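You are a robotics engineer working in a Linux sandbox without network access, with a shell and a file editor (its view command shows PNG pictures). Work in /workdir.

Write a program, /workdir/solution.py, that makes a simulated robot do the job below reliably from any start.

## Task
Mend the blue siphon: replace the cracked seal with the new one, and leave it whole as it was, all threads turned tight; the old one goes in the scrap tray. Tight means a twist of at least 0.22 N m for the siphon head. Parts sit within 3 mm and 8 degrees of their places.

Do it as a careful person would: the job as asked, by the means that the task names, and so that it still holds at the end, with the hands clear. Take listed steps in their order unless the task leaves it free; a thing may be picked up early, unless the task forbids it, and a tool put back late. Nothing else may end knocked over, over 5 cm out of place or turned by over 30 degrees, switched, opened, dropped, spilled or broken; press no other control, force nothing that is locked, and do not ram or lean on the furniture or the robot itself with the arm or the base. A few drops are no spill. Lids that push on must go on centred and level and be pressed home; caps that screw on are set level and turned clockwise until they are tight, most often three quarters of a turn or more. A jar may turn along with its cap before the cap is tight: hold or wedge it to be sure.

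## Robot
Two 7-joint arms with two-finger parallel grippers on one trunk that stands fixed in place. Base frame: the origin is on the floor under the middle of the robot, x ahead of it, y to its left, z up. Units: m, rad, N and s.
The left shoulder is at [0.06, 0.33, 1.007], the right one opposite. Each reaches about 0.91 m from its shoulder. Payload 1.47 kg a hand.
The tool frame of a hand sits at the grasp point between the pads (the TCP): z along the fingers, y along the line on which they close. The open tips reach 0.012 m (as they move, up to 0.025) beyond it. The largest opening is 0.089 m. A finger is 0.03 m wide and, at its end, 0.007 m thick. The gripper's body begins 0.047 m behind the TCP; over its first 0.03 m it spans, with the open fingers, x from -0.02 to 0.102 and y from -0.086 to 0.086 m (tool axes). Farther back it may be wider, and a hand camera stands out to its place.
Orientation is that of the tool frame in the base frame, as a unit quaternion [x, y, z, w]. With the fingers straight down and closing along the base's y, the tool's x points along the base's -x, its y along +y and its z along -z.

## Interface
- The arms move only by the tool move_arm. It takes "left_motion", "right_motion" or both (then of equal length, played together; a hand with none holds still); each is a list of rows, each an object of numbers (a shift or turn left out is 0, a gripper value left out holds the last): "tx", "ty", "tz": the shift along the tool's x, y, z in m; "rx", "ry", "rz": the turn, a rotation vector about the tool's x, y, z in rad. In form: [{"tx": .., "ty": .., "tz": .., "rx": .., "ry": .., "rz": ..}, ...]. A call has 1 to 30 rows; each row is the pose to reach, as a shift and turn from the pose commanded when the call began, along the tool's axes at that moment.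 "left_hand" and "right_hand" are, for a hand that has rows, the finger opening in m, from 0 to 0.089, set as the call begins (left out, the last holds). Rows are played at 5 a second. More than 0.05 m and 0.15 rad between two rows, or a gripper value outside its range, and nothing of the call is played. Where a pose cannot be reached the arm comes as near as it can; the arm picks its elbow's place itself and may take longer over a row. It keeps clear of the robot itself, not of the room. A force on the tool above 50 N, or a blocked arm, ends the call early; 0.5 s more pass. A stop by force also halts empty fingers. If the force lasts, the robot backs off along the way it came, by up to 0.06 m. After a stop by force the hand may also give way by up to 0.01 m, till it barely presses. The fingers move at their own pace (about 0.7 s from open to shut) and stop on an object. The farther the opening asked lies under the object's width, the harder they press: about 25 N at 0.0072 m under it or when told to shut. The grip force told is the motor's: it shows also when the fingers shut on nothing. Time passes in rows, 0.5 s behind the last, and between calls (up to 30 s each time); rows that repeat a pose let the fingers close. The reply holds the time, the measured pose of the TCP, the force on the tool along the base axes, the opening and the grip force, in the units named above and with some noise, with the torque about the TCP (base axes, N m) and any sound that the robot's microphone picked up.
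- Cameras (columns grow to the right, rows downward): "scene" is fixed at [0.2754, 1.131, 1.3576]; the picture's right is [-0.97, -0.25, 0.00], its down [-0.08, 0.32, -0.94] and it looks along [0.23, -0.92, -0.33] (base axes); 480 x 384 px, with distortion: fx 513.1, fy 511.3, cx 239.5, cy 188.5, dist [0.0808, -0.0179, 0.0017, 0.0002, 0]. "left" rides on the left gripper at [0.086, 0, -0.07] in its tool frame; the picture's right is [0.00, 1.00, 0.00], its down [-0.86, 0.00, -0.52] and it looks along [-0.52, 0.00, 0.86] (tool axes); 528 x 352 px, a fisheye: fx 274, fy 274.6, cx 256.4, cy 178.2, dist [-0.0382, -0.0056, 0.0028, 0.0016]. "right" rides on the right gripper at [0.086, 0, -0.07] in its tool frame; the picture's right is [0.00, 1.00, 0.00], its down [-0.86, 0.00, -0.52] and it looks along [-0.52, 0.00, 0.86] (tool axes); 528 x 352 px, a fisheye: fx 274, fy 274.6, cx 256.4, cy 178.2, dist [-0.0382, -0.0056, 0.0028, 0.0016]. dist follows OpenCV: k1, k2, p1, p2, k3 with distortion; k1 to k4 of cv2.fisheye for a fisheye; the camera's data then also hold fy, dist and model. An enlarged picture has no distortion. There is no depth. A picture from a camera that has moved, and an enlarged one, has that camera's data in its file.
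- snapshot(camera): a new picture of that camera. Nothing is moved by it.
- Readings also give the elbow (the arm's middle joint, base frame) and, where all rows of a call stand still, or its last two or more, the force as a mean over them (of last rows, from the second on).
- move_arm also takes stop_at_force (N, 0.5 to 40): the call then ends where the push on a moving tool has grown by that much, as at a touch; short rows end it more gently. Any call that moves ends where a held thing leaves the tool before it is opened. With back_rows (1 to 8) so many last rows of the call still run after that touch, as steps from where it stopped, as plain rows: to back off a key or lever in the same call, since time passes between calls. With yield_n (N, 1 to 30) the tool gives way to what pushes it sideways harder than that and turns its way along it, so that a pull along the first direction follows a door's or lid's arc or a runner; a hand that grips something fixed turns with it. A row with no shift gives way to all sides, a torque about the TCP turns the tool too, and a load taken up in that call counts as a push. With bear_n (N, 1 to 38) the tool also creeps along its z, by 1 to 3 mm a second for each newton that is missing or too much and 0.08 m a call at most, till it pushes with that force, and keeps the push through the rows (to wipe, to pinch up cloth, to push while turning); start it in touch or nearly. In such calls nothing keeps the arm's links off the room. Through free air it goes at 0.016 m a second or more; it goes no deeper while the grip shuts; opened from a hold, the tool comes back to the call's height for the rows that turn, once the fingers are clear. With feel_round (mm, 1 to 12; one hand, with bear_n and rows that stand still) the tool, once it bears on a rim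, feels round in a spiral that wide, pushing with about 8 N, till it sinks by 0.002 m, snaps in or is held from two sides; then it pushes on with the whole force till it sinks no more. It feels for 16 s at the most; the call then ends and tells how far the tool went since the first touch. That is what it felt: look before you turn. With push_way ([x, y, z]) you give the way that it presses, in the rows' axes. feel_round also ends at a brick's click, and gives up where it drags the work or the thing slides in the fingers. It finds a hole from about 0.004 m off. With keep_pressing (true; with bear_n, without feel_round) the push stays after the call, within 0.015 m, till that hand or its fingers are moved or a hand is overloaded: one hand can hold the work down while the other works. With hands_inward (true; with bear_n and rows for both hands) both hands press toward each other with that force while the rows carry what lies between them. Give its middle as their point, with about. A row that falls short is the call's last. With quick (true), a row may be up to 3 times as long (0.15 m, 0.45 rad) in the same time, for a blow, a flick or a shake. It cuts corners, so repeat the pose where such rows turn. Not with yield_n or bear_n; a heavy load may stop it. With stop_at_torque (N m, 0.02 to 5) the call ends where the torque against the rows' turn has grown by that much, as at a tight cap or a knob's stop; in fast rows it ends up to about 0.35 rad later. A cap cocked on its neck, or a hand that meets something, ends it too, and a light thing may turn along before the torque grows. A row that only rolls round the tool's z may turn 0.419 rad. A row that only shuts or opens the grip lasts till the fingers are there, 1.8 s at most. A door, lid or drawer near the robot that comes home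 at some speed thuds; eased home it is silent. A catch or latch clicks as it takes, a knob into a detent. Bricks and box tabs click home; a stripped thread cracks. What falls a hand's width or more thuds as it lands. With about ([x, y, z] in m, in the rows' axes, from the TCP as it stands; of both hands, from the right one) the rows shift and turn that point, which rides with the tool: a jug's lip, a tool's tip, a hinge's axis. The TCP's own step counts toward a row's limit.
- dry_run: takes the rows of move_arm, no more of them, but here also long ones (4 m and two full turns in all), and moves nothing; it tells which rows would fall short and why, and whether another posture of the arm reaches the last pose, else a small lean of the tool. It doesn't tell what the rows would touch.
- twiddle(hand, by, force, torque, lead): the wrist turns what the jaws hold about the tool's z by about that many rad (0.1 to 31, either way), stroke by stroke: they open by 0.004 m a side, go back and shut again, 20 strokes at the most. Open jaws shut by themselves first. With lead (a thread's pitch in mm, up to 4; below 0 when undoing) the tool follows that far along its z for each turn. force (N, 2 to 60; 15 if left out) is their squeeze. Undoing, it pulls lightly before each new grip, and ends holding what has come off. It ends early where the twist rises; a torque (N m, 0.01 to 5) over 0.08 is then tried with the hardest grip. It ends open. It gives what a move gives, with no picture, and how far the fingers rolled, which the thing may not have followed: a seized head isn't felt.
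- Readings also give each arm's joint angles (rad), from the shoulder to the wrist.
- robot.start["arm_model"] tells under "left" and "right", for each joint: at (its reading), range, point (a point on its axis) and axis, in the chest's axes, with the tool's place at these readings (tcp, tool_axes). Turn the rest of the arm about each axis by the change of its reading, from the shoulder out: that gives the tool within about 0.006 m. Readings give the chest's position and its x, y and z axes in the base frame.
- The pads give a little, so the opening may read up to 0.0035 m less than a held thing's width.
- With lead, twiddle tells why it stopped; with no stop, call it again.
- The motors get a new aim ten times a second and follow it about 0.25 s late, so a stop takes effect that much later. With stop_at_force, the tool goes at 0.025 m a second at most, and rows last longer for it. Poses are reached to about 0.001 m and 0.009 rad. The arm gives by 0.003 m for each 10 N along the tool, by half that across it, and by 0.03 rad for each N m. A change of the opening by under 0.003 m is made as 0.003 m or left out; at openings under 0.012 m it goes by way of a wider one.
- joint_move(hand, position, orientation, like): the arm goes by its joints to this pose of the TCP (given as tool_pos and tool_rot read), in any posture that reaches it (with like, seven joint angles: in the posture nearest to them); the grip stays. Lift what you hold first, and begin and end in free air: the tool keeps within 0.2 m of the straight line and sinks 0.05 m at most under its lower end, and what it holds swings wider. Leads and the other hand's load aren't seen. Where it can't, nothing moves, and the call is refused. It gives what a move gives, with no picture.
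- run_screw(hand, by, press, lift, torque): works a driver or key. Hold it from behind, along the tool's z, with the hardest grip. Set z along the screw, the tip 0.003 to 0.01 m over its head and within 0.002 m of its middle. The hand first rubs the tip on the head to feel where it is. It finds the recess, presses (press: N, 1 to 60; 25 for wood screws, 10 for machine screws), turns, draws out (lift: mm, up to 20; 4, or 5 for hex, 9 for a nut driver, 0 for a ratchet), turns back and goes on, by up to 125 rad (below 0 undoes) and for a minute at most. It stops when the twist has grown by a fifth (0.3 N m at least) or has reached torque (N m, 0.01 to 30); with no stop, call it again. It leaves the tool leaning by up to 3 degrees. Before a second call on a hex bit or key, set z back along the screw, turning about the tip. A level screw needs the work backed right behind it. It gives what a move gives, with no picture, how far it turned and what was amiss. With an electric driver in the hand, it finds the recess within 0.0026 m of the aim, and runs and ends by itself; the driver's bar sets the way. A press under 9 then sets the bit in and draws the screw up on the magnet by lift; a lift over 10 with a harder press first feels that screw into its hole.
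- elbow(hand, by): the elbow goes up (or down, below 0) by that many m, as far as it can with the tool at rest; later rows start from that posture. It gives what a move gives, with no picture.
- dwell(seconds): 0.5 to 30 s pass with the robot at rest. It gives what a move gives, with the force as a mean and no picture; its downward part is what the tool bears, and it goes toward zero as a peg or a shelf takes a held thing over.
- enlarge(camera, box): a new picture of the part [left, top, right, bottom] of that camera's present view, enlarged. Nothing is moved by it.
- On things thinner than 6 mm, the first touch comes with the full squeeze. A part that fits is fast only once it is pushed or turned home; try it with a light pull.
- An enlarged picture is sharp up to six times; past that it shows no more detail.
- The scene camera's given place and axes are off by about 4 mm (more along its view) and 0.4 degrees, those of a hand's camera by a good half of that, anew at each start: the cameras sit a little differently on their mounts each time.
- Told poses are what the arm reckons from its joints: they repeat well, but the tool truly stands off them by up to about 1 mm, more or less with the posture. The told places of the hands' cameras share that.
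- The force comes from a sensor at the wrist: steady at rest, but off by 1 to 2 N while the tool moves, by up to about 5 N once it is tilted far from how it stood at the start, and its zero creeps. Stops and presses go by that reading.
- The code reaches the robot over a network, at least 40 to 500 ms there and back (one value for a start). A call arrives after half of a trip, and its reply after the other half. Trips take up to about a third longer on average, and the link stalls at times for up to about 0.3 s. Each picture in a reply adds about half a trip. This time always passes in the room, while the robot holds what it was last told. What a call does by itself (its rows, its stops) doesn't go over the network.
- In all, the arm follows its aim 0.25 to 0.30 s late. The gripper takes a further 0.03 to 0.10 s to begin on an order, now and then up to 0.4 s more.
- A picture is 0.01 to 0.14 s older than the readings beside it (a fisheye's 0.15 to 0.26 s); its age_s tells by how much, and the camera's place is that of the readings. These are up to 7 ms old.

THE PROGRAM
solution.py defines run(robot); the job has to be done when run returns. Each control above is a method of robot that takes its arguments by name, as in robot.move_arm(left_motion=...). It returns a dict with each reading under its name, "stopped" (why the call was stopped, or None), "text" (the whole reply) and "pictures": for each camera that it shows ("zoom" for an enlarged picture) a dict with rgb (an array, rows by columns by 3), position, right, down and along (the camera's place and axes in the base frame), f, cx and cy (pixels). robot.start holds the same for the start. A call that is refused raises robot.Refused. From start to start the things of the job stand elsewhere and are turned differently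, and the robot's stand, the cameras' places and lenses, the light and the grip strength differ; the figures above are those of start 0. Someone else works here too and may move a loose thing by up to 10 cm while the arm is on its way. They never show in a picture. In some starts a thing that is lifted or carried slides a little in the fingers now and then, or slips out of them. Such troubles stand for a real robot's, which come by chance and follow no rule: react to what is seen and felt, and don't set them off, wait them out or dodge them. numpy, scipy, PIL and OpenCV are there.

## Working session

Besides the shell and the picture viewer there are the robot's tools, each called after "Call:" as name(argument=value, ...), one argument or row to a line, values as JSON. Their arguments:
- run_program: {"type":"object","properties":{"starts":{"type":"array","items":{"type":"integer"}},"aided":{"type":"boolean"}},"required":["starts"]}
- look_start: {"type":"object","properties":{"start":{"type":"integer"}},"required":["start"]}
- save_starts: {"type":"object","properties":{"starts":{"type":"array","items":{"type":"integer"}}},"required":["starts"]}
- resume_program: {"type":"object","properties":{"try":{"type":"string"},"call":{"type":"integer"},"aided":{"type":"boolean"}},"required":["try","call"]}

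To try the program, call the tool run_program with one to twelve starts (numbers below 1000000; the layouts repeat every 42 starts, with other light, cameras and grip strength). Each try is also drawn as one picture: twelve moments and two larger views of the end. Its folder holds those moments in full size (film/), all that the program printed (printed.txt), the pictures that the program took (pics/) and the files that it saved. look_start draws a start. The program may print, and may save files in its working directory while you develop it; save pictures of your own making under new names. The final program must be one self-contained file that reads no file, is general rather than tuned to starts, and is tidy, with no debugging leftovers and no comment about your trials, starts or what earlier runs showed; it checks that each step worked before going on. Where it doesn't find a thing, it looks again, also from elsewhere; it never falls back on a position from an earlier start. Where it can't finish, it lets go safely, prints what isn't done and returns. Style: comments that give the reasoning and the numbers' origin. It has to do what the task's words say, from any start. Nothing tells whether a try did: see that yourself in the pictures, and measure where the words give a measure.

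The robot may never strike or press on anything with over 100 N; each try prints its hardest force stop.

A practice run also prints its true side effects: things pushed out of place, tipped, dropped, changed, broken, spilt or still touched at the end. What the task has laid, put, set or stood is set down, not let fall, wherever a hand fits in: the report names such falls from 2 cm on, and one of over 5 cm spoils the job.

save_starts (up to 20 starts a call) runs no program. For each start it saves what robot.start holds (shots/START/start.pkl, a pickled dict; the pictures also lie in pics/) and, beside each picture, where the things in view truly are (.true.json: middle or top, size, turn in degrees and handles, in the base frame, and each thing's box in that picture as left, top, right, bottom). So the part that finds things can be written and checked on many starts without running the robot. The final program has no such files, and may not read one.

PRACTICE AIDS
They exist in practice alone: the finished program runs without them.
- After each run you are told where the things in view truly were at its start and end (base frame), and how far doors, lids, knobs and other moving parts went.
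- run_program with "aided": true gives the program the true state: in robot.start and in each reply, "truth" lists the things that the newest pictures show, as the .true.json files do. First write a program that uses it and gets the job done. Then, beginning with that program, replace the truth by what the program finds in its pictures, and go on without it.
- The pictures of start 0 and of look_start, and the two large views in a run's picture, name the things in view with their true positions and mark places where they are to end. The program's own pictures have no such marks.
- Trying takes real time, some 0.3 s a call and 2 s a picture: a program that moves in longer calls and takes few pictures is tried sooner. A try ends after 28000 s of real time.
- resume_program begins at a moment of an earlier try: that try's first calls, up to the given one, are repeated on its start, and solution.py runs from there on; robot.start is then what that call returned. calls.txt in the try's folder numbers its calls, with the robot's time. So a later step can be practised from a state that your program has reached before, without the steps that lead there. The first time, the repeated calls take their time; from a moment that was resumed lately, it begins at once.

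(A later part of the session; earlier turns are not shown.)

```bash
cd /workdir && cat src/hooks.py; for s in 1043 1044 1049 1052 1053; do echo == $s; grep -n KICK runs/076_start$s/log.txt | cut -c1-220 | tail -8; done
```

```text
# ======== practice only ========
import json, traceback, time
np.set_printoptions(precision=1, suppress=True, linewidth=220)
TRUE_NAME = {"head": "siphon head", "valve": "brass valve", "cracked seal": "cracked seal", "new seal": "new seal", "flask": "siphon flask", "scrap tray": "scrap tray"}
MID = {"head": .035, "valve": .0125, "cracked seal": .009, "new seal": .009, "flask": -.074, "scrap tray": .014}
class Spy:
    def __init__(s, r):
        s._r = r; s.start = r.start; s.truth = {}; s.n = 0; s.log = open("moves.txt", "w"); s.ev = open("log.txt", "w"); s.looks = []; s._note(r.start); s.fresh = []; s.Refused = r.Refused
    def _note(s, rep):
        for t in rep.get("truth", []): s.truth[t["name"]] = t
    prev = None
    def watch(s, name):
        names = ("siphon flask", "new seal", "brass valve")
        if not all(n in s.fresh for n in names[1:]) or min(s.truth[n]["centre"][2] for n in names[1:]) < 0.9: s.prev = None; return
        f, a, b = (s.truth[n] for n in names)
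        now = np.array([a["yaw"] - f["yaw"], b["yaw"] - f["yaw"], a["tilt"], b["tilt"]])
        s.inner = (a["centre"], a["tilt"], b["centre"], b["tilt"], s.n)
        if s.prev is not None and np.abs((now - s.prev + 180) % 360 - 180).max() > 3.5: s.say("KICK", now - s.prev, s.inner, s.truth.get("siphon head", {}).get("centre"))
        s.prev = now
    inner = None
    def say(s, *a):
        line = " ".join(("%.2f" % x if isinstance(x, float) else str(x)) for x in (s.n,) + a)
        s.ev.write(line + "\n"); s.ev.flush()
    def __getattr__(s, name):
        f = getattr(s._r, name)
        def g(**kw):
            rep = s.last = f(**kw); s.n += 1; s._note(rep); s.fresh = [t["name"] for t in rep.get("truth", [])]
            s.watch(name)
            if name == "move_arm":
                h = "left" if "left_motion" in kw else "right"
                R = Rotation.from_quat(rep[h + "_tool_rot"]).as_matrix()
                extra = [k for k in rep if "joints allow" not in k and not k.startswith(('left_', 'right_', 'chest', 'time', 'stopped', 'text', 'truth', 'pictures', 'arm_model', 'stops so'))]
                line = f"{s.n} t{rep['time']} {h[0]} n{len(kw[h+'_motion'])} {rep[h+'_tool_pos']} yaw {np.degrees(np.arctan2(-R[0,1],R[1,1])):.1f} tilt {np.degrees(np.arctan2(R[2,0],-R[2,2])):.1f} F{rep[h+'_contact_force']} T{rep[h+'_ft_torque']} w{rep[h+'_grip_width']} {rep[h+'_gripper_force']} q{rep[h+'_joint angles']} el{rep[h+'_elbow']} {(rep['stopped'] or '')[:200]} {[(k, rep[k]) for k in extra]}"
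                s.log.write(line + "\n"); s.log.flush()
                if extra or (rep["stopped"] and "stop_at_force" not in kw): s.say("  !", h, (rep["stopped"] or "")[:200], [(k, rep[k]) for k in extra])
            return rep
        return g
_look = Bench.look
def look(self, arm, thing, guess, pose):
    view, lie = _look(self, arm, thing, guess, pose); r = self.robot
    t = r.truth.get(TRUE_NAME[thing.name]) if TRUE_NAME[thing.name] in r.fresh else None
    r.looks.append(dict(call=r.n, side=arm.side, kind=thing.name, tag="top", guess=guess.foot.tolist(), gaxes=guess.axes.tolist(), truth=t, pos=arm.pos.tolist(), axes=arm.axes.tolist(), cam=list(map(float, view.picture["position"])), b=None if arm.camera_error is None else arm.camera_error.tolist()))
    json.dump(r.looks, open("looks.json", "w"))
    if lie is None: r.say("look", arm.side[0], thing.name, "NONE", t and (t["centre"], t.get("tilt")))
    else:
        c = lie.place(MID[thing.name] * UP)
        r.say("look", arm.side[0], thing.name, "yaw %.0f" % (arm.pose.yaw / DEG), c * 1000, "y %.1f lean %.0f" % (yaw_of(lie.axes) / DEG, np.arccos(min(lie.axes[2, 2], 1)) / DEG), "q", LASTQ[-1:], "dguess", (lie.foot - guess.foot) * 1000, *(("err", (c - t["centre"]) * 1000, t["yaw"], t.get("tilt")) if t else ()))
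    return view, lie
Bench.look = look
LASTQ = []
_settle = settle
def settle(*a):
    r = _settle(*a); LASTQ.append(round(float(r[0]), 2)); return r
def logged(cls, name, show=lambda self, res: res):
    f = getattr(cls, name)
    def g(self, *a, **k):
        res = f(self, *a, **k)
        self.robot.say(name, *[getattr(x, "name", getattr(x, "side", x if isinstance(x, str) else "")) for x in a], "->", show(self, res)); return res
    setattr(cls, name, g)
logged(Bench, "calibrate", lambda s, r: [a.camera_error if a.camera_error is None else a.camera_error * 1000 for a in s.arms])
logged(Bench, "scan", lambda s, r: [x.foot * 1000 for x in r])
logged(Job, "best_plan", lambda s, r: (round(r.cost), r.part.name, r.goal, r.arm.side, round(r.pose.yaw / DEG), round(r.pose.tilt / DEG)))
logged(Job, "take"); logged(Job, "move"); logged(Job, "recover"); logged(Job, "set_head_on"); logged(Job, "screw_head_down")
logged(Job, "lower", lambda s, r: round(float(r) * 1000, 1))
_edge = Thing.is_on_edge
SPY = []
def is_on_edge(self, short):
    SPY[0].say("  tap", round(float(short) * 1000, 1)); return _edge(self, short)
Thing.is_on_edge = is_on_edge
logged(Job, "watch_load", lambda s, r: round(s.turner.skew() / DEG, 1))
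logged(Job, "leave_head", lambda s, r: round(s.undone / DEG))
logged(Job, "seating_yaw", lambda s, r: r and round(r / DEG))
import pickle
THINGS = {t.name: t for t in (HEAD, VALVE, NEW_SEAL, OLD_SEAL, NECK, TRAY)}
def dump(j):
    st = dict(lies={t.name: tuple(l) for t, l in j.lies.items()}, stack=[t.name for t in j.stack], bare=np.packbits(j.bare), turner=j.turner.side,
              plain={k: getattr(j, k) for k in ("dish", "board", "first_yaw", "undone", "failed_grips")},
              arms=[dict(pose=tuple(a.pose), plain={k: getattr(a, k) for k in ("aim_pos", "aim_axes", "opening", "camera_error")}) for a in j.arms])
    pickle.dump(st, open("state_%d.pkl" % j.robot.n, "wb"))
_step = Job.step
def step(self):
    dump(self); return _step(self)
Job.step = step
_untwist = Arm.untwist
def untwist(self):
    q = self.joints
    try: _untwist(self)
    except Exception as e: self.robot.say("untwist refused", repr(e)); raise
    self.robot.say("untwist", self.side, q, "->", self.joints, (self.pos - self.pose.pos) * 1000)
Arm.untwist = untwist
def restore(robot, st):
    robot.start.setdefault("pictures", {})
    for c in ("left", "right"): robot.start["pictures"].update(robot.snapshot(camera=c)["pictures"])
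    robot.start.update({k: v for k, v in robot.dwell(seconds=0.5).items() if k != "pictures"})
    j = Job(Spy(robot)); SPY.append(j.robot)
    j.lies = {THINGS[n]: Lie(*l) for n, l in st["lies"].items()}; j.stack = [THINGS[n] for n in st["stack"]]
    j.bare = np.unpackbits(st["bare"])[:FIELD.shape[0] * FIELD.shape[1]].reshape(FIELD.shape[:2]) > 0
    j.__dict__.update(st["plain"])
    for a, s in zip(j.arms, st["arms"]): a.pose = Pose(*s["pose"]); a.__dict__.update(s["plain"])
    j.turner, j.holder = j.arms if st["turner"] == "left" else j.arms[::-1]
    return j
_mend = Job.mend
def mend(self):
    try: _mend(self)
    except Exception:
        self.robot.say(traceback.format_exc()); raise
    finally: self.robot.say("calls", self.robot.n)
Job.mend = mend
_run = run
def run(robot):
    r = Spy(robot); SPY.append(r); _run(r)
    T = r.truth
    if "new seal" in T: print("rel", (T["new seal"]["yaw"] - T["siphon flask"]["yaw"]) % 30, r.n)
== 1043
49:229 KICK [0. 5. 0. 0.] ([0.641, -0.078, 0.92], 0, [0.658, -0.024, 0.972], 0, 229) [0.568, 0.023, 0.775]
== 1044
44:224 KICK [ 0. -4.  0.  0.] ([0.401, 0.139, 0.92], 0, [0.35, 0.119, 0.973], 1, 224) [0.616, 0.059, 0.775]
== 1049
43:213 KICK [0. 4. 0. 0.] ([0.561, 0.031, 0.92], 0, [0.506, 0.043, 0.972], 0, 213) [0.497, 0.143, 0.775]
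== 1052
44:215 KICK [ 0. -4.  0.  0.] ([0.499, 0.187, 0.92], 0, [0.496, 0.242, 0.973], 0, 215) [0.596, 0.099, 0.775]
== 1053
48:224 KICK [ 0. -9.  0.  0.] ([0.523, -0.003, 0.92], 0, [0.555, -0.049, 0.974], 1, 224) [0.529, -0.165, 0.775]
```

```bash
cd /workdir && cat runs/077_start190/printed.txt | cut -c1-400 | head -40; awk '$1>=856' runs/077_start190/moves.txt | cut -c1-190
```

```text
The siphon is mended.
856 t2671.9 r n1 [0.5512, -0.0628, 1.0194] yaw -50.3 tilt 0.3 F[0.7, -0.3, -1.6] T[0.09, 0.03, -0.01] w0.0486 5.7 q[0.351, 0.286, 0.173, 1.532, -0.045, 1.326, -1.735] el[0.1811, -0.276, 1.27
857 t2673.4 r n3 [0.5189, -0.0204, 1.0201] yaw -50.9 tilt 0.2 F[0.7, -0.6, -1.5] T[0.13, 0.02, -0.03] w0.0486 5.9 q[0.414, 0.265, 0.209, 1.56, -0.052, 1.319, -1.625] el[0.1707, -0.2691, 1.27
858 t2676.2 r n9 [0.5183, -0.0208, 0.9788] yaw -50.8 tilt 0.3 F[0.5, -0.3, -1.4] T[0.09, 0.0, -0.02] w0.0486 5.8 q[0.408, 0.278, 0.211, 1.663, -0.056, 1.208, -1.623] el[0.175, -0.268, 1.275]
859 t2678.2 r n5 [0.5176, -0.0209, 0.9653] yaw -50.8 tilt -0.4 F[0.7, -0.4, -1.2] T[0.1, 0.04, -0.02] w0.0486 5.6 q[0.414, 0.284, 0.211, 1.691, -0.072, 1.175, -1.611] el[0.1758, -0.2671, 1.2
860 t2681.0 r n23 [0.5186, -0.0209, 0.9604] yaw -51.3 tilt -0.0 F[0.8, -0.7, -0.3] T[0.09, 0.07, -0.02] w0.0486 5.5 q[0.41, 0.295, 0.209, 1.691, -0.066, 1.169, -1.607] el[0.1791, -0.2659, 1.
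861 t2686.7 r n3 [0.5178, -0.0232, 0.9545] yaw -51.1 tilt 0.1 F[1.1, 0.9, 0.8] T[0.18, 0.09, -0.02] w0.0486 19.0 q[0.403, 0.286, 0.213, 1.721, -0.065, 1.14, -1.616] el[0.1774, -0.2681, 1.273
862 t2688.5 r n4 [0.518, -0.0233, 0.9545] yaw -51.1 tilt 0.1 F[0.9, 0.9, -0.5] T[0.14, 0.14, 0.03] w0.0486 18.7 q[0.403, 0.286, 0.213, 1.721, -0.065, 1.141, -1.614] el[0.1774, -0.2681, 1.273
863 t2690.1 r n3 [0.5179, -0.023, 0.9545] yaw -51.1 tilt 0.0 F[-0.6, -0.7, 4.1] T[0.06, 0.22, 0.01] w0.0486 18.8 q[0.403, 0.288, 0.213, 1.719, -0.066, 1.141, -1.613] el[0.177, -0.2682, 1.273
864 t2692.7 r n8 [0.5181, -0.0232, 0.9545] yaw -62.7 tilt 0.0 F[-3.1, -1.0, 5.0] T[0.07, 0.15, 0.04] w0.0486 19.4 q[0.421, 0.29, 0.192, 1.714, -0.059, 1.147, -1.417] el[0.1769, -0.2661, 1.27
865 t2696.9 r n16 [0.5152, -0.021, 0.9538] yaw 171.5 tilt -0.0 F[-6.4, 1.4, 4.8] T[0.13, 0.16, 0.02] w0.0486 18.8 q[0.616, 0.278, -0.024, 1.728, 0.009, 1.136, 0.738] el[0.1681, -0.255, 1.273
866 t2701.1 r n16 [0.518, -0.02, 0.9526] yaw 45.5 tilt -0.6 F[1.0, 3.9, 2.8] T[0.34, 0.31, 0.02] w0.0486 18.6 q[0.81, 0.29, -0.248, 1.728, 0.087, 1.126, 2.882] el[0.1609, -0.243, 1.2731]  []
867 t2704.1 r n4 [0.5185, -0.0195, 0.9524] yaw 45.6 tilt -0.6 F[0.6, -0.5, -0.5] T[0.13, 0.02, -0.02] w0.0764 0.1 q[0.812, 0.291, -0.248, 1.724, 0.086, 1.126, 2.883] el[0.1612, -0.242, 1.272
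868 t2705.7 r n3 [0.5182, -0.0234, 1.0095] yaw 45.6 tilt -0.3 F[0.7, -0.5, -0.6] T[0.13, 0.03, -0.02] w0.0764 0.2 q[0.806, 0.258, -0.251, 1.604, 0.066, 1.285, 2.89] el[0.1549, -0.249, 1.277]
869 t2706.9 r n1 [0.517, -0.0229, 1.0101] yaw 45.6 tilt -0.3 F[0.7, -0.7, -0.1] T[0.15, 0.03, -0.02] w0.0764 0.0 q[0.808, 0.257, -0.251, 1.602, 0.066, 1.286, 2.892] el[0.155, -0.25, 1.2769] 
870 t2710.3 r n12 [0.5172, -0.0226, 1.0115] yaw 139.8 tilt 0.0 F[0.5, -0.5, -0.6] T[0.13, -0.01, -0.02] w0.0764 0.1 q[0.654, 0.255, -0.072, 1.593, 0.016, 1.295, 1.283] el[0.1611, -0.2569, 1.
871 t2713.4 r n11 [0.5178, -0.0232, 1.0115] yaw -134.4 tilt 0.0 F[1.1, -0.4, -0.3] T[0.11, 0.09, -0.02] w0.0764 0.0 q[0.518, 0.253, 0.086, 1.595, -0.024, 1.292, -0.188] el[0.1661, -0.2648, 1
872 t2716.0 r n8 [0.517, -0.0224, 0.9712] yaw -134.6 tilt -0.0 F[1.0, -0.3, -0.4] T[0.09, 0.08, -0.01] w0.0764 0.1 q[0.517, 0.269, 0.087, 1.689, -0.028, 1.183, -0.182] el[0.1689, -0.263, 1.2
873 t2718.0 r n5 [0.5175, -0.0226, 0.9521] yaw -134.1 tilt -0.0 F[0.7, -0.6, -0.4] T[0.14, 0.04, -0.01] w0.0764 0.1 q[0.515, 0.284, 0.087, 1.724, -0.03, 1.136, -0.188] el[0.1732, -0.2611, 1.
874 t2720.2 r n4 [0.5163, -0.0211, 0.9529] yaw -133.8 tilt 0.0 F[-1.3, 1.3, 0.6] T[0.13, 0.11, 0.03] w0.0486 19.9 q[0.515, 0.283, 0.089, 1.724, -0.028, 1.136, -0.19] el[0.1719, -0.261, 1.274
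875 t2723.6 r n12 [0.5161, -0.0213, 0.9522] yaw 132.2 tilt -0.1 F[-1.5, 2.0, 1.4] T[0.1, 0.29, 0.03] w0.0486 19.6 q[0.661, 0.286, -0.075, 1.719, 0.024, 1.143, 1.412] el[0.1679, -0.2511, 1.27
876 t2726.8 r n11 [0.5166, -0.0207, 0.9513] yaw 45.8 tilt 0.0 F[-0.9, 2.0, 0.5] T[0.35, 0.27, 0.02] w0.0486 20.6 q[0.85, 0.297, -0.293, 1.723, 0.103, 1.138, 2.868] el[0.1599, -0.24, 1.2721] 
877 t2728.8 r n4 [0.5178, -0.0235, 0.9514] yaw 45.7 tilt -0.3 F[0.8, -0.5, -0.5] T[0.12, 0.05, -0.02] w0.0764 0.0 q[0.852, 0.29, -0.297, 1.733, 0.094, 1.127, 2.869] el[0.1578, -0.2412, 1.273
878 t2730.5 r n4 [0.5172, -0.0228, 1.0106] yaw 45.7 tilt -0.0 F[1.1, -0.4, -0.5] T[0.11, 0.09, -0.02] w0.0764 0.0 q[0.846, 0.262, -0.297, 1.599, 0.08, 1.29, 2.88] el[0.154, -0.2472, 1.2771] 
879 t2731.7 r n1 [0.5172, -0.0228, 1.0106] yaw 45.8 tilt -0.0 F[0.9, -0.4, -0.3] T[0.11, 0.07, -0.02] w0.0764 0.1 q[0.846, 0.262, -0.297, 1.599, 0.08, 1.292, 2.88] el[0.154, -0.2472, 1.2771]
880 t2735.1 r n12 [0.5184, -0.0234, 1.0107] yaw 139.9 tilt 0.2 F[1.0, -0.5, -0.8] T[0.13, 0.08, -0.01] w0.0764 0.0 q[0.689, 0.255, -0.115, 1.599, 0.03, 1.288, 1.269] el[0.16, -0.256, 1.2771]
881 t2738.3 r n11 [0.5179, -0.0229, 1.011] yaw -133.9 tilt 0.1 F[0.9, -0.4, -0.6] T[0.11, 0.07, -0.01] w0.0764 0.2 q[0.55, 0.255, 0.047, 1.595, -0.014, 1.292, -0.204] el[0.1649, -0.263, 1.27
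882 t2741.1 r n9 [0.5179, -0.023, 0.9703] yaw -134.1 tilt -0.0 F[0.9, -0.2, -0.2] T[0.08, 0.07, -0.01] w0.0764 0.1 q[0.548, 0.271, 0.049, 1.689, -0.016, 1.182, -0.201] el[0.1691, -0.261, 1.2
883 t2743.0 r n5 [0.5174, -0.0229, 0.9502] yaw -134.1 tilt -0.0 F[0.7, -0.4, -0.3] T[0.11, 0.03, -0.02] w0.0764 0.1 q[0.546, 0.283, 0.051, 1.731, -0.017, 1.127, -0.199] el[0.171, -0.2591, 1.
884 t2745.2 r n4 [0.5162, -0.0212, 0.951] yaw -133.9 tilt 0.1 F[-1.4, 1.1, 0.9] T[0.15, 0.11, -0.02] w0.0486 20.1 q[0.548, 0.281, 0.052, 1.731, -0.016, 1.127, -0.199] el[0.171, -0.2591, 1.27
885 t2748.6 r n12 [0.5159, -0.0217, 0.9505] yaw 131.8 tilt -0.1 F[-1.2, 2.5, -0.5] T[0.18, 0.19, 0.02] w0.0486 19.6 q[0.749, 0.288, -0.176, 1.726, 0.056, 1.136, 1.396] el[0.164, -0.246, 1.27
886 t2751.8 r n11 [0.5166, -0.0218, 0.9495] yaw 46.2 tilt 0.2 F[-0.8, 2.5, -0.3] T[0.24, 0.27, 0.02] w0.0486 19.3 q[0.878, 0.302, -0.328, 1.724, 0.117, 1.14, 2.85] el[0.1591, -0.2369, 1.2721
887 t2754.0 r n4 [0.5171, -0.0228, 0.9497] yaw 45.5 tilt -0.1 F[0.8, -0.3, -0.5] T[0.11, 0.05, -0.02] w0.0764 0.0 q[0.881, 0.297, -0.332, 1.733, 0.108, 1.129, 2.862] el[0.158, -0.2382, 1.273
888 t2755.6 r n3 [0.5174, -0.0231, 1.0101] yaw 45.5 tilt -0.0 F[0.9, -0.6, -0.9] T[0.14, 0.06, -0.01] w0.0764 0.0 q[0.876, 0.264, -0.332, 1.6, 0.093, 1.29, 2.875] el[0.153, -0.2449, 1.277]  
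889 t2756.8 r n1 [0.5174, -0.0227, 1.009] yaw 45.6 tilt -0.1 F[0.9, -0.6, -0.3] T[0.14, 0.07, -0.02] w0.0764 0.0 q[0.876, 0.265, -0.332, 1.602, 0.093, 1.288, 2.875] el[0.153, -0.2449, 1.277]
890 t2760.1 r n12 [0.5175, -0.023, 1.0091] yaw 140.0 tilt 0.1 F[0.7, -0.3, -0.7] T[0.08, 0.04, -0.01] w0.0764 0.0 q[0.717, 0.253, -0.145, 1.606, 0.037, 1.283, 1.265] el[0.1581, -0.2539, 1.27
891 t2763.3 r n11 [0.5172, -0.0226, 1.0092] yaw -133.8 tilt 0.0 F[0.9, -0.4, -0.5] T[0.11, 0.06, -0.02] w0.0764 0.0 q[0.576, 0.253, 0.019, 1.604, -0.009, 1.285, -0.209] el[0.1631, -0.2621, 1
892 t2766.1 r n9 [0.5174, -0.023, 0.969] yaw -133.9 tilt -0.1 F[0.7, -0.4, -0.2] T[0.1, 0.03, -0.01] w0.0764 0.0 q[0.625, 0.271, -0.037, 1.693, 0.007, 1.178, -0.216] el[0.166, -0.2561, 1.274
893 t2768.1 r n5 [0.5177, -0.0228, 0.9488] yaw -133.9 tilt 0.0 F[0.7, -0.6, -0.5] T[0.13, 0.04, -0.02] w0.0764 0.1 q[0.621, 0.284, -0.033, 1.733, 0.007, 1.124, -0.216] el[0.169, -0.2539, 1.2
894 t2770.3 r n4 [0.5163, -0.0212, 0.9491] yaw -133.8 tilt -0.2 F[-1.8, 1.0, 0.9] T[0.12, 0.11, -0.01] w0.0486 20.1 q[0.62, 0.288, -0.031, 1.726, 0.016, 1.133, -0.223] el[0.1699, -0.254, 1.2
895 t2773.7 r n12 [0.5165, -0.0211, 0.9483] yaw 132.1 tilt -0.5 F[-1.3, 1.5, -0.5] T[0.09, 0.09, 0.03] w0.0486 19.8 q[0.759, 0.293, -0.19, 1.726, 0.068, 1.131, 1.384] el[0.164, -0.245, 1.273
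896 t2776.8 r n11 [0.5166, -0.0215, 0.9477] yaw 45.8 tilt -0.0 F[-0.8, 1.9, -0.5] T[0.12, 0.01, 0.02] w0.0486 20.2 q[0.946, 0.307, -0.405, 1.731, 0.14, 1.131, 2.841] el[0.156, -0.233, 1.2722
897 t2778.8 r n4 [0.5173, -0.0227, 0.9477] yaw 45.8 tilt -0.0 F[1.1, -0.2, -0.7] T[0.08, 0.09, -0.01] w0.0764 0.0 q[0.944, 0.307, -0.405, 1.731, 0.14, 1.131, 2.84] el[0.156, -0.233, 1.2722] 
898 t2780.4 r n3 [0.5179, -0.0233, 1.0072] yaw 45.7 tilt -0.1 F[0.8, -0.3, -0.5] T[0.1, 0.05, -0.02] w0.0764 0.0 q[0.937, 0.274, -0.407, 1.602, 0.119, 1.288, 2.854] el[0.151, -0.2411, 1.276]
899 t2781.6 r n1 [0.5179, -0.0233, 1.0072] yaw 45.8 tilt -0.0 F[0.8, -0.5, -0.3] T[0.12, 0.06, -0.02] w0.0764 0.0 q[0.937, 0.276, -0.407, 1.602, 0.119, 1.29, 2.854] el[0.151, -0.2411, 1.276]
900 t2785.0 r n12 [0.5179, -0.0225, 1.0079] yaw 139.8 tilt -0.0 F[1.1, -0.6, -0.5] T[0.15, 0.1, -0.02] w0.0764 0.1 q[0.773, 0.26, -0.211, 1.602, 0.056, 1.285, 1.257] el[0.1569, -0.2511, 1.27
901 t2788.2 r n11 [0.5168, -0.0225, 1.0079] yaw -134.1 tilt 0.0 F[0.9, -0.4, -0.4] T[0.11, 0.07, -0.02] w0.0764 0.1 q[0.628, 0.253, -0.04, 1.606, 0.007, 1.283, -0.213] el[0.162, -0.259, 1.27
902 t2790.8 r n8 [0.5179, -0.0228, 0.9671] yaw -134.2 tilt -0.1 F[0.7, -0.7, -0.4] T[0.16, 0.04, -0.01] w0.0764 0.0 q[0.625, 0.274, -0.037, 1.695, 0.007, 1.175, -0.213] el[0.1657, -0.2561, 1
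903 t2792.7 r n5 [0.5167, -0.0225, 0.9481] yaw -134.2 tilt -0.1 F[1.0, -0.5, -0.6] T[0.11, 0.08, -0.01] w0.0764 0.0 q[0.623, 0.284, -0.033, 1.735, 0.007, 1.124, -0.209] el[0.169, -0.2542, 1.
904 t2794.9 r n4 [0.5158, -0.0216, 0.9485] yaw -133.9 tilt -0.2 F[-2.7, 1.2, 1.4] T[0.23, 0.26, -0.02] w0.0486 20.3 q[0.62, 0.286, -0.031, 1.73, 0.016, 1.129, -0.22] el[0.169, -0.2541, 1.273
905 t2798.4 r n12 [0.5164, -0.0209, 0.9481] yaw 132.4 tilt -0.3 F[-3.3, 1.3, 1.4] T[0.14, 0.26, 0.03] w0.0486 20.5 q[0.82, 0.295, -0.258, 1.73, 0.089, 1.129, 1.367] el[0.1609, -0.241, 1.2718
906 t2801.6 r n11 [0.5169, -0.0211, 0.9472] yaw 46.2 tilt -0.2 F[-0.8, 1.8, 0.6] T[0.06, 0.08, 0.03] w0.0486 19.4 q[0.956, 0.309, -0.417, 1.733, 0.143, 1.126, 2.831] el[0.155, -0.2319, 1.271
907 t2803.8 r n4 [0.5179, -0.0229, 0.9462] yaw 46.2 tilt -0.2 F[0.9, -0.3, -0.9] T[0.1, 0.07, -0.01] w0.0764 0.1 q[0.955, 0.309, -0.417, 1.737, 0.143, 1.124, 2.827] el[0.155, -0.232, 1.2711]
908 t2805.6 r n4 [0.5175, -0.0234, 1.0064] yaw 46.2 tilt -0.2 F[0.9, -0.3, -0.8] T[0.1, 0.07, -0.01] w0.0764 0.1 q[0.949, 0.272, -0.421, 1.611, 0.12, 1.281, 2.845] el[0.1501, -0.241, 1.2762]
909 t2806.7 r n1 [0.5175, -0.022, 1.0058] yaw 45.6 tilt 0.3 F[0.9, 0.1, -0.8] T[0.04, 0.06, -0.02] w0.0764 0.0 q[0.951, 0.283, -0.421, 1.597, 0.119, 1.293, 2.857] el[0.152, -0.2381, 1.2751] 
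910 t2810.1 r n12 [0.5175, -0.0225, 1.0059] yaw 140.0 tilt 0.0 F[0.4, -0.5, -0.5] T[0.14, 0.0, -0.01] w0.0764 0.0 q[0.827, 0.265, -0.274, 1.606, 0.075, 1.281, 1.239] el[0.155, -0.247, 1.2769
911 t2813.3 r n11 [0.5182, -0.0234, 1.0061] yaw -134.0 tilt 0.0 F[1.0, -0.4, -0.4] T[0.11, 0.07, -0.01] w0.0764 0.1 q[0.675, 0.257, -0.098, 1.607, 0.026, 1.279, -0.232] el[0.1608, -0.2558, 1
912 t2815.9 r n8 [0.5171, -0.0223, 0.9658] yaw -134.2 tilt 0.0 F[0.7, -0.4, -0.5] T[0.1, 0.04, -0.01] w0.0764 0.2 q[0.674, 0.274, -0.093, 1.698, 0.028, 1.171, -0.227] el[0.1639, -0.2531, 1.2
913 t2817.9 r n5 [0.5171, -0.0226, 0.9463] yaw -134.2 tilt 0.0 F[0.5, -0.3, -0.4] T[0.1, 0.01, -0.01] w0.0764 0.0 q[0.67, 0.288, -0.089, 1.737, 0.03, 1.121, -0.229] el[0.1671, -0.251, 1.2729
914 t2820.1 r n4 [0.5163, -0.0212, 0.9473] yaw -133.9 tilt -0.1 F[-1.7, 1.5, 1.0] T[0.05, 0.09, 0.02] w0.0486 19.7 q[0.672, 0.286, -0.087, 1.737, 0.031, 1.121, -0.229] el[0.1671, -0.251, 1.2
915 t2822.6 r n8 [0.5167, -0.0209, 0.9469] yaw 169.1 tilt -0.3 F[-2.3, 1.0, 1.3] T[0.02, 0.11, 0.04] w0.0486 19.6 q[0.81, 0.298, -0.246, 1.728, 0.084, 1.129, 0.728] el[0.1621, -0.2409, 1.271
916 t2824.2 r n3 [0.5164, -0.0206, 0.9467] yaw 145.9 tilt -0.3 F[-2.3, 0.9, 1.1] T[0.06, 0.08, 0.19] w0.0486 20.4 q[0.845, 0.302, -0.286, 1.728, 0.096, 1.131, 1.124] el[0.1609, -0.239, 1.271
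917 t2825.6 r n2 [0.5171, -0.0217, 0.9466] yaw 133.3 tilt -0.2 F[-1.6, 1.1, 1.6] T[0.13, 0.09, 0.19] w0.0486 20.4 q[0.864, 0.302, -0.311, 1.731, 0.105, 1.126, 1.337] el[0.16, -0.2381, 1.272]
918 t2827.0 r n2 [0.5183, -0.0242, 0.9461] yaw 120.7 tilt -0.4 F[-0.2, -2.3, 2.3] T[0.07, 0.08, 0.37] w0.0479 18.8 q[0.88, 0.302, -0.335, 1.733, 0.113, 1.126, 1.546] el[0.1591, -0.237, 1.271
919 t2828.9 r n4 [0.5174, -0.0229, 0.9454] yaw 120.2 tilt -0.2 F[0.6, -0.2, -0.6] T[0.08, 0.02, -0.01] w0.0756 0.0 q[0.883, 0.304, -0.333, 1.735, 0.113, 1.124, 1.559] el[0.1591, -0.237, 1.27
920 t2830.7 r n4 [0.5183, -0.0231, 1.0057] yaw 120.2 tilt -0.2 F[0.6, -0.2, -0.7] T[0.08, 0.03, -0.01] w0.0756 0.1 q[0.874, 0.271, -0.332, 1.602, 0.096, 1.285, 1.571] el[0.1539, -0.2438, 1.2
921 t2832.9 l n4 [0.5152, -0.0174, 0.8851] yaw -72.5 tilt -90.0 F[3.3, -1.9, -1.5] T[-0.21, -0.09, -0.38] w0.0752 0.0 q[0.171, 0.468, 0.155, 2.29, 2.133, 1.293, 0.286] el[0.2339, 0.292, 1.24
922 t2834.9 l n5 [0.4881, 0.0684, 0.8858] yaw -72.5 tilt -90.0 F[3.3, -1.8, -1.3] T[-0.18, -0.08, -0.37] w0.0752 0.1 q[0.038, 0.374, 0.061, 2.454, 1.948, 1.428, 0.283] el[0.2148, 0.3209, 1.2
923 t2836.7 l n4 [0.4548, 0.173, 0.9641] yaw -72.3 tilt -89.8 F[3.3, -1.7, -1.4] T[-0.21, -0.08, -0.39] w0.0752 0.1 q[-0.134, 0.04, -0.096, 2.611, 1.639, 1.534, 0.49] el[0.123, 0.3441, 1.297
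924 t2840.1 l n12 [0.3105, 0.4016, 1.1499] yaw -54.8 tilt -0.3 F[3.2, -1.3, -1.5] T[0.22, 0.45, 0.0] w0.0752 0.1 q[-0.564, -0.695, 0.159, 2.098, 0.108, 1.726, 1.761] el[-0.0612, 0.2442, 1.26
925 t2843.4 r n12 [0.3095, -0.3997, 1.1504] yaw 55.2 tilt -0.1 F[1.0, -0.2, -0.8] T[0.08, 0.08, -0.01] w0.0756 0.1 q[0.511, -0.796, -0.41, 2.082, -0.297, 1.798, 2.323] el[-0.083, -0.434, 1.2
```

View /workdir/runs/077_start190/film.png

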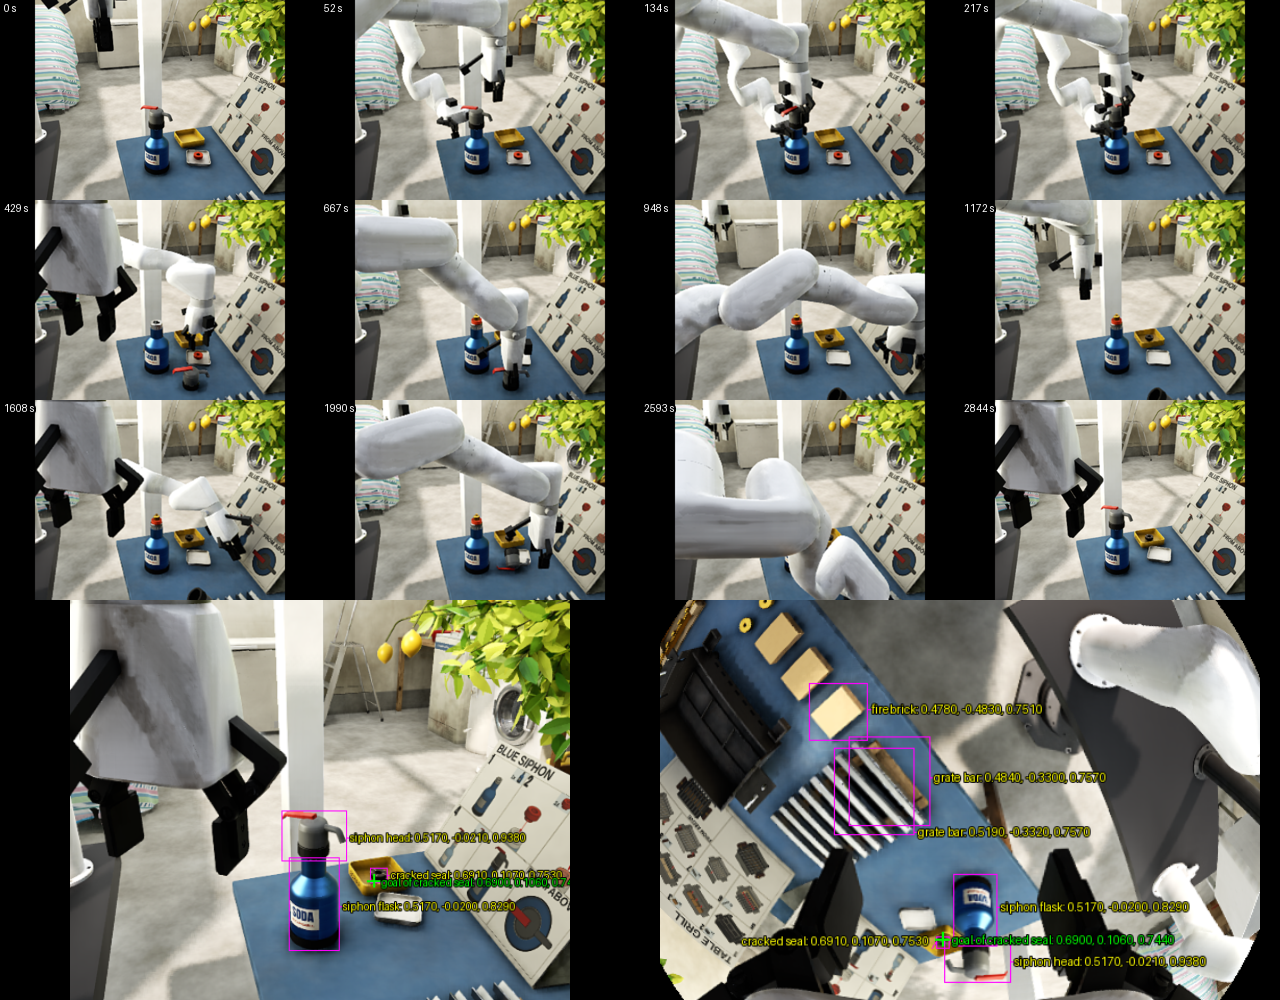

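```bash
cd /workdir && awk '$1>=298 && $1<=706' runs/077_start190/log.txt | cut -c1-170
```

```text
298 look l valve yaw 242 [516.7 -20.  935.1] y -117.8 lean 0 q [1.0] dguess [ 0.3 -0.2 -0.4]
298 move valve flask -> None
304 look r head yaw -14 [ 593.1 -139.7  775.4] y -14.2 lean 0 q [0.82] dguess [ 0.1 -0.1  0.4]
312 take right head  -> True
313   ! right stopped in row 8 (right hand): the held thing left the tool; the commanded pose is now the measured one [('heard', 'thud')]
318 look r head NONE None
321 look r head NONE None
324 scan right head    -> [array([ 645.5, -242.7,  740. ])]
327 look r head NONE None
330 look r head NONE None
333 scan right head    -> [array([ 564.5, -254.1,  740. ]), array([ 632.9, -245.2,  740. ]), array([ 610.2, -216. ,  740. ])]
337 look r head yaw -14 [ 564.5 -257.2  783.3] y -131.0 lean 53 q [0.28] dguess [-17.7 -24.6  22.2]
340 look r head yaw -104 [ 569.3 -267.2  797.8] y 92.9 lean 135 q [0.34] dguess [-19.1  -6.3  82.6]
343 look r head yaw -14 [ 538.5 -259.   830.6] y -17.1 lean 44 q [0.46] dguess [ 16.4  -3.3 -13.1]
346 look r head NONE None
349 look r head NONE None
352 look r head NONE None
355 look r head NONE None
358 look r head NONE None
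361 scan right head    -> [array([511.7, -62.1, 740. ]), array([708.4, 129.7, 744. ])]
364 look r head NONE None
369 look r head NONE None
374 look r head NONE None
377 look r head NONE None
380 scan right head    -> [array([ 829.2, -147.2,  740. ]), array([ 831.1, -121.4,  744. ]), array([ 804.6, -154.1,  740. ])]
383 look r head NONE None
386 look r head NONE None
389 look r head NONE None
392 look r head NONE None
395 look r head NONE None
398 look r head yaw -204 [ 829.5 -163.   767.8] y 82.5 lean 165 q [0.24] dguess [ 16.  -10.9  61.6]
401 look r head NONE None
404 scan right head    -> []
407 scan right head    -> [array([ 543.7, -251.8,  740. ])]
410 look r head yaw -14 [ 572.4 -261.   775.4] y -118.4 lean 50 q [0.35] dguess [ 19.7 -34.3  12.7]
413 look r head yaw -104 [ 569.  -267.9  798. ] y 92.6 lean 135 q [0.26] dguess [ 1.5 -8.5 82.5]
416 look r head yaw -14 [ 538.7 -259.3  830.8] y -16.6 lean 44 q [0.33] dguess [ 16.2  -3.4 -13. ]
419 look r head NONE None
423 scan right head    -> [array([666.3, 123. , 744. ])]
427 look r head NONE None
430 look r head NONE None
433 scan right head    -> []
436 scan right head    -> [array([ 742.5, -301.7,  740. ])]
439 look r head NONE None
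442 look r head NONE None
445 untwist right [ 2.6  0.4 -2.7  1.9  0.2  1.6 -3. ] -> [ 0.6 -0.4 -0.5  1.9 -0.2  1.6 -2.7] [0.3 0.2 0.1]
448 scan right head    -> []
451 scan right head    -> []
455 scan right head    -> []
460 scan right head    -> []
464 scan right head    -> []
468 scan right head    -> [array([ 742.5, -389.8,  740. ])]
471 look r head NONE None
474 look r head NONE None
478 scan right head    -> []
483 look l head NONE None
486 look l head NONE None
489 scan left head    -> [array([ 617., -241.,  740.]), array([ 571.1, -221. ,  740. ]), array([ 594.1, -254.1,  740. ])]
492 look l head NONE None
495 look l head NONE None
498 look l head NONE None
501 look l head NONE None
504 look l head NONE None
509 look l head NONE None
513 scan left head    -> [array([ 617. , -239.1,  740. ])]
516 look l head NONE None
519 look l head NONE None
523 scan left head    -> []
527 scan left head    -> [array([ 825.5, -163.6,  740. ]), array([ 810.8, -127.9,  740. ]), array([ 831.3, -107.4,  740. ])]
532 look l head yaw 165 [ 844.8 -158.2  782. ] y 83.9 lean 145 q [0.24] dguess [ 2.1 -4.6 70.8]
537 look l head yaw 125 [ 843.1 -162.8  775.2] y 82.8 lean 151 q [0.14] dguess [  4.3 -10.   65.7]
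542 look l head yaw 175 [ 839.5 -158.7  788.2] y 83.4 lean 145 q [0.35] dguess [-9.4  7.7 11.4]
542 recover -> None
542 best_plan head table -> (68, 'head', 'table', 'right', -159, 25)
547 look r head NONE None
551 scan right head    -> [array([ 798.6, -119.6,  740. ]), array([ 797.6, -153.3,  740. ]), array([ 831.6, -178.1,  740. ])]
555 look r head NONE None
558 look r head NONE None
561 look r head NONE None
564 look r head NONE None
567 look r head NONE None
570 look r head NONE None
574 scan right head    -> [array([ 795.7, -150.4,  740. ]), array([ 802.6, -109.6,  740. ]), array([ 828.4, -162.3,  740. ])]
578 look r head yaw -159 [ 830.4 -164.3  773. ] y 83.3 lean 164 q [0.0] dguess [ 27.6 -20.3  66.6]
581 look r head NONE None
584 look r head NONE None
587 look r head NONE None
590 look r head NONE None
593 look r head NONE None
596 look r head NONE None
600 scan right head    -> []
604 scan right head    -> [array([ 640.5, -271.6,  740. ]), array([ 549.4, -271.2,  744. ]), array([ 591.6, -261. ,  740. ])]
607 look r head NONE None
610 look r head NONE None
613 look r head yaw -159 [ 569.3 -267.5  797.6] y 92.7 lean 135 q [0.19] dguess [-4.1 10.1 78.2]
616 look r head yaw -69 [ 569.1 -267.3  798.8] y 93.7 lean 134 q [0.27] dguess [-4.6 10.6 79.1]
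619 look r head yaw -159 [ 569.8 -268.   796.5] y 90.9 lean 136 q [0.33] dguess [0.5 0.1 2.7]
619 take right head  -> False
619 move head table -> None
619 set_head_on -> False
619 best_plan head table -> (34, 'head', 'table', 'right', -196, -25)
624 look r head yaw -196 [ 569.1 -267.9  796. ] y 89.2 lean 137 q [0.29] dguess [0.5 0.4 3.7]
632 take right head  -> True
637 lower right  -> -0.40
643 look r head NONE None
646 look r head NONE None
649 scan right head    -> [array([629.1, -70.5, 740. ]), array([636.6, -46.3, 740. ])]
652 look r head yaw -103 [623.1 -47.1 781.5] y 14.6 lean 60 q [0.29] dguess [23.1 31.5 23.8]
655 look r head yaw -13 [631.3 -60.2 780.1] y 75.2 lean 96 q [0.29] dguess [17.  41.9 43.7]
659 look r head yaw -103 [634.  -58.6 772.4] y 151.5 lean 128 q [0.74] dguess [-5.8 -2.7 14. ]
659 move head table -> None
659 set_head_on -> False
659 best_plan head table -> (33, 'head', 'table', 'right', -285, -25)
665 look r head yaw -285 [634.4 -58.9 770.4] y 153.1 lean 128 q [0.13] dguess [ 0.5 -0.5 -0.9]
673 take right head  -> True
680 lower right  -> 1.30
686 look r head NONE None
689 look r head NONE None
692 scan right head    -> [array([627.6, -53.2, 740. ]), array([664.7, -49.4, 740. ])]
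695 look r head yaw -102 [626.5 -37.3 768.8] y -86.7 lean 87 q [0.27] dguess [-7.5 50.3 26.8]
698 look r head yaw -12 [626.6 -37.7 770.1] y -32.5 lean 117 q [0.23] dguess [-7.2 46.2 45.9]
702 look r head yaw -102 [627.  -34.  764.4] y -69.0 lean 98 q [0.19] dguess [ -1.    6.8 -17. ]
706 look r head yaw -102 [625.2 -36.3 765.8] y -86.6 lean 88 q [0.25] dguess [  0.3  -4.9 -20.5]
706 move head table -> None
706 set_head_on -> False
706 best_plan head table -> (22, 'head', 'table', 'right', -82, 50)
```

```bash
cd /workdir; ls *.py; nproc; cat mont.py
```

```text
cs.py
data.py
dev.py
e1.py
e10.py
e11.py
e12.py
e13.py
e14.py
e15.py
e16.py
e17.py
e2.py
e3.py
e4.py
e5.py
e6.py
e7.py
e8.py
e9.py
ed.py
geo.py
h1.py
h10.py
h11.py
h12.py
h13.py
h14.py
h15.py
h16.py
h17.py
h18.py
h19.py
h2.py
h20.py
h21.py
h22.py
h23.py
h24.py
h25.py
h26.py
h27.py
h28.py
h29.py
h3.py
h30.py
h31.py
h4.py
h5.py
h6.py
h7.py
h8.py
h9.py
mkresume.py
mont.py
probe.py
solution.py
t1.py
t10.py
t11.py
t12.py
t13.py
t14.py
t15.py
t16.py
t17.py
t18.py
t19.py
t2.py
t20.py
t21.py
t22.py
t23.py
t24.py
t25.py
t26.py
t27.py
t28.py
t29.py
t3.py
t30.py
t31.py
t32.py
t33.py
t34.py
t35.py
t36.py
t37.py
t38.py
t39.py
t4.py
t5.py
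t6.py
t7.py
t8.py
t9.py
tab.py
toy.py
toy2.py
2
import sys,cv2,numpy as np
def mont(files,cols,out,scale=1.0,labels=None):
    ims=[cv2.imread(f) if isinstance(f,str) else f for f in files]
    h=max(i.shape[0] for i in ims); w=max(i.shape[1] for i in ims)
    rows=(len(ims)+cols-1)//cols
    M=np.zeros((rows*h,cols*w,3),np.uint8)
    for k,i in enumerate(ims):
        i=i.copy()
        if labels: cv2.putText(i,str(labels[k]),(4,18),0,0.6,(0,255,255),2)
        M[k//cols*h:k//cols*h+i.shape[0],k%cols*w:k%cols*w+i.shape[1]]=i
    if scale!=1: M=cv2.resize(M,None,fx=scale,fy=scale,interpolation=cv2.INTER_AREA if scale<1 else cv2.INTER_CUBIC)
    cv2.imwrite(out,M)
if __name__=='__main__':
    out=sys.argv[1]; cols=int(sys.argv[2]); sc=float(sys.argv[3]); f=sys.argv[4:]
    mont(f,cols,out,sc,[x.split('/')[-1][:-4] for x in f])
```

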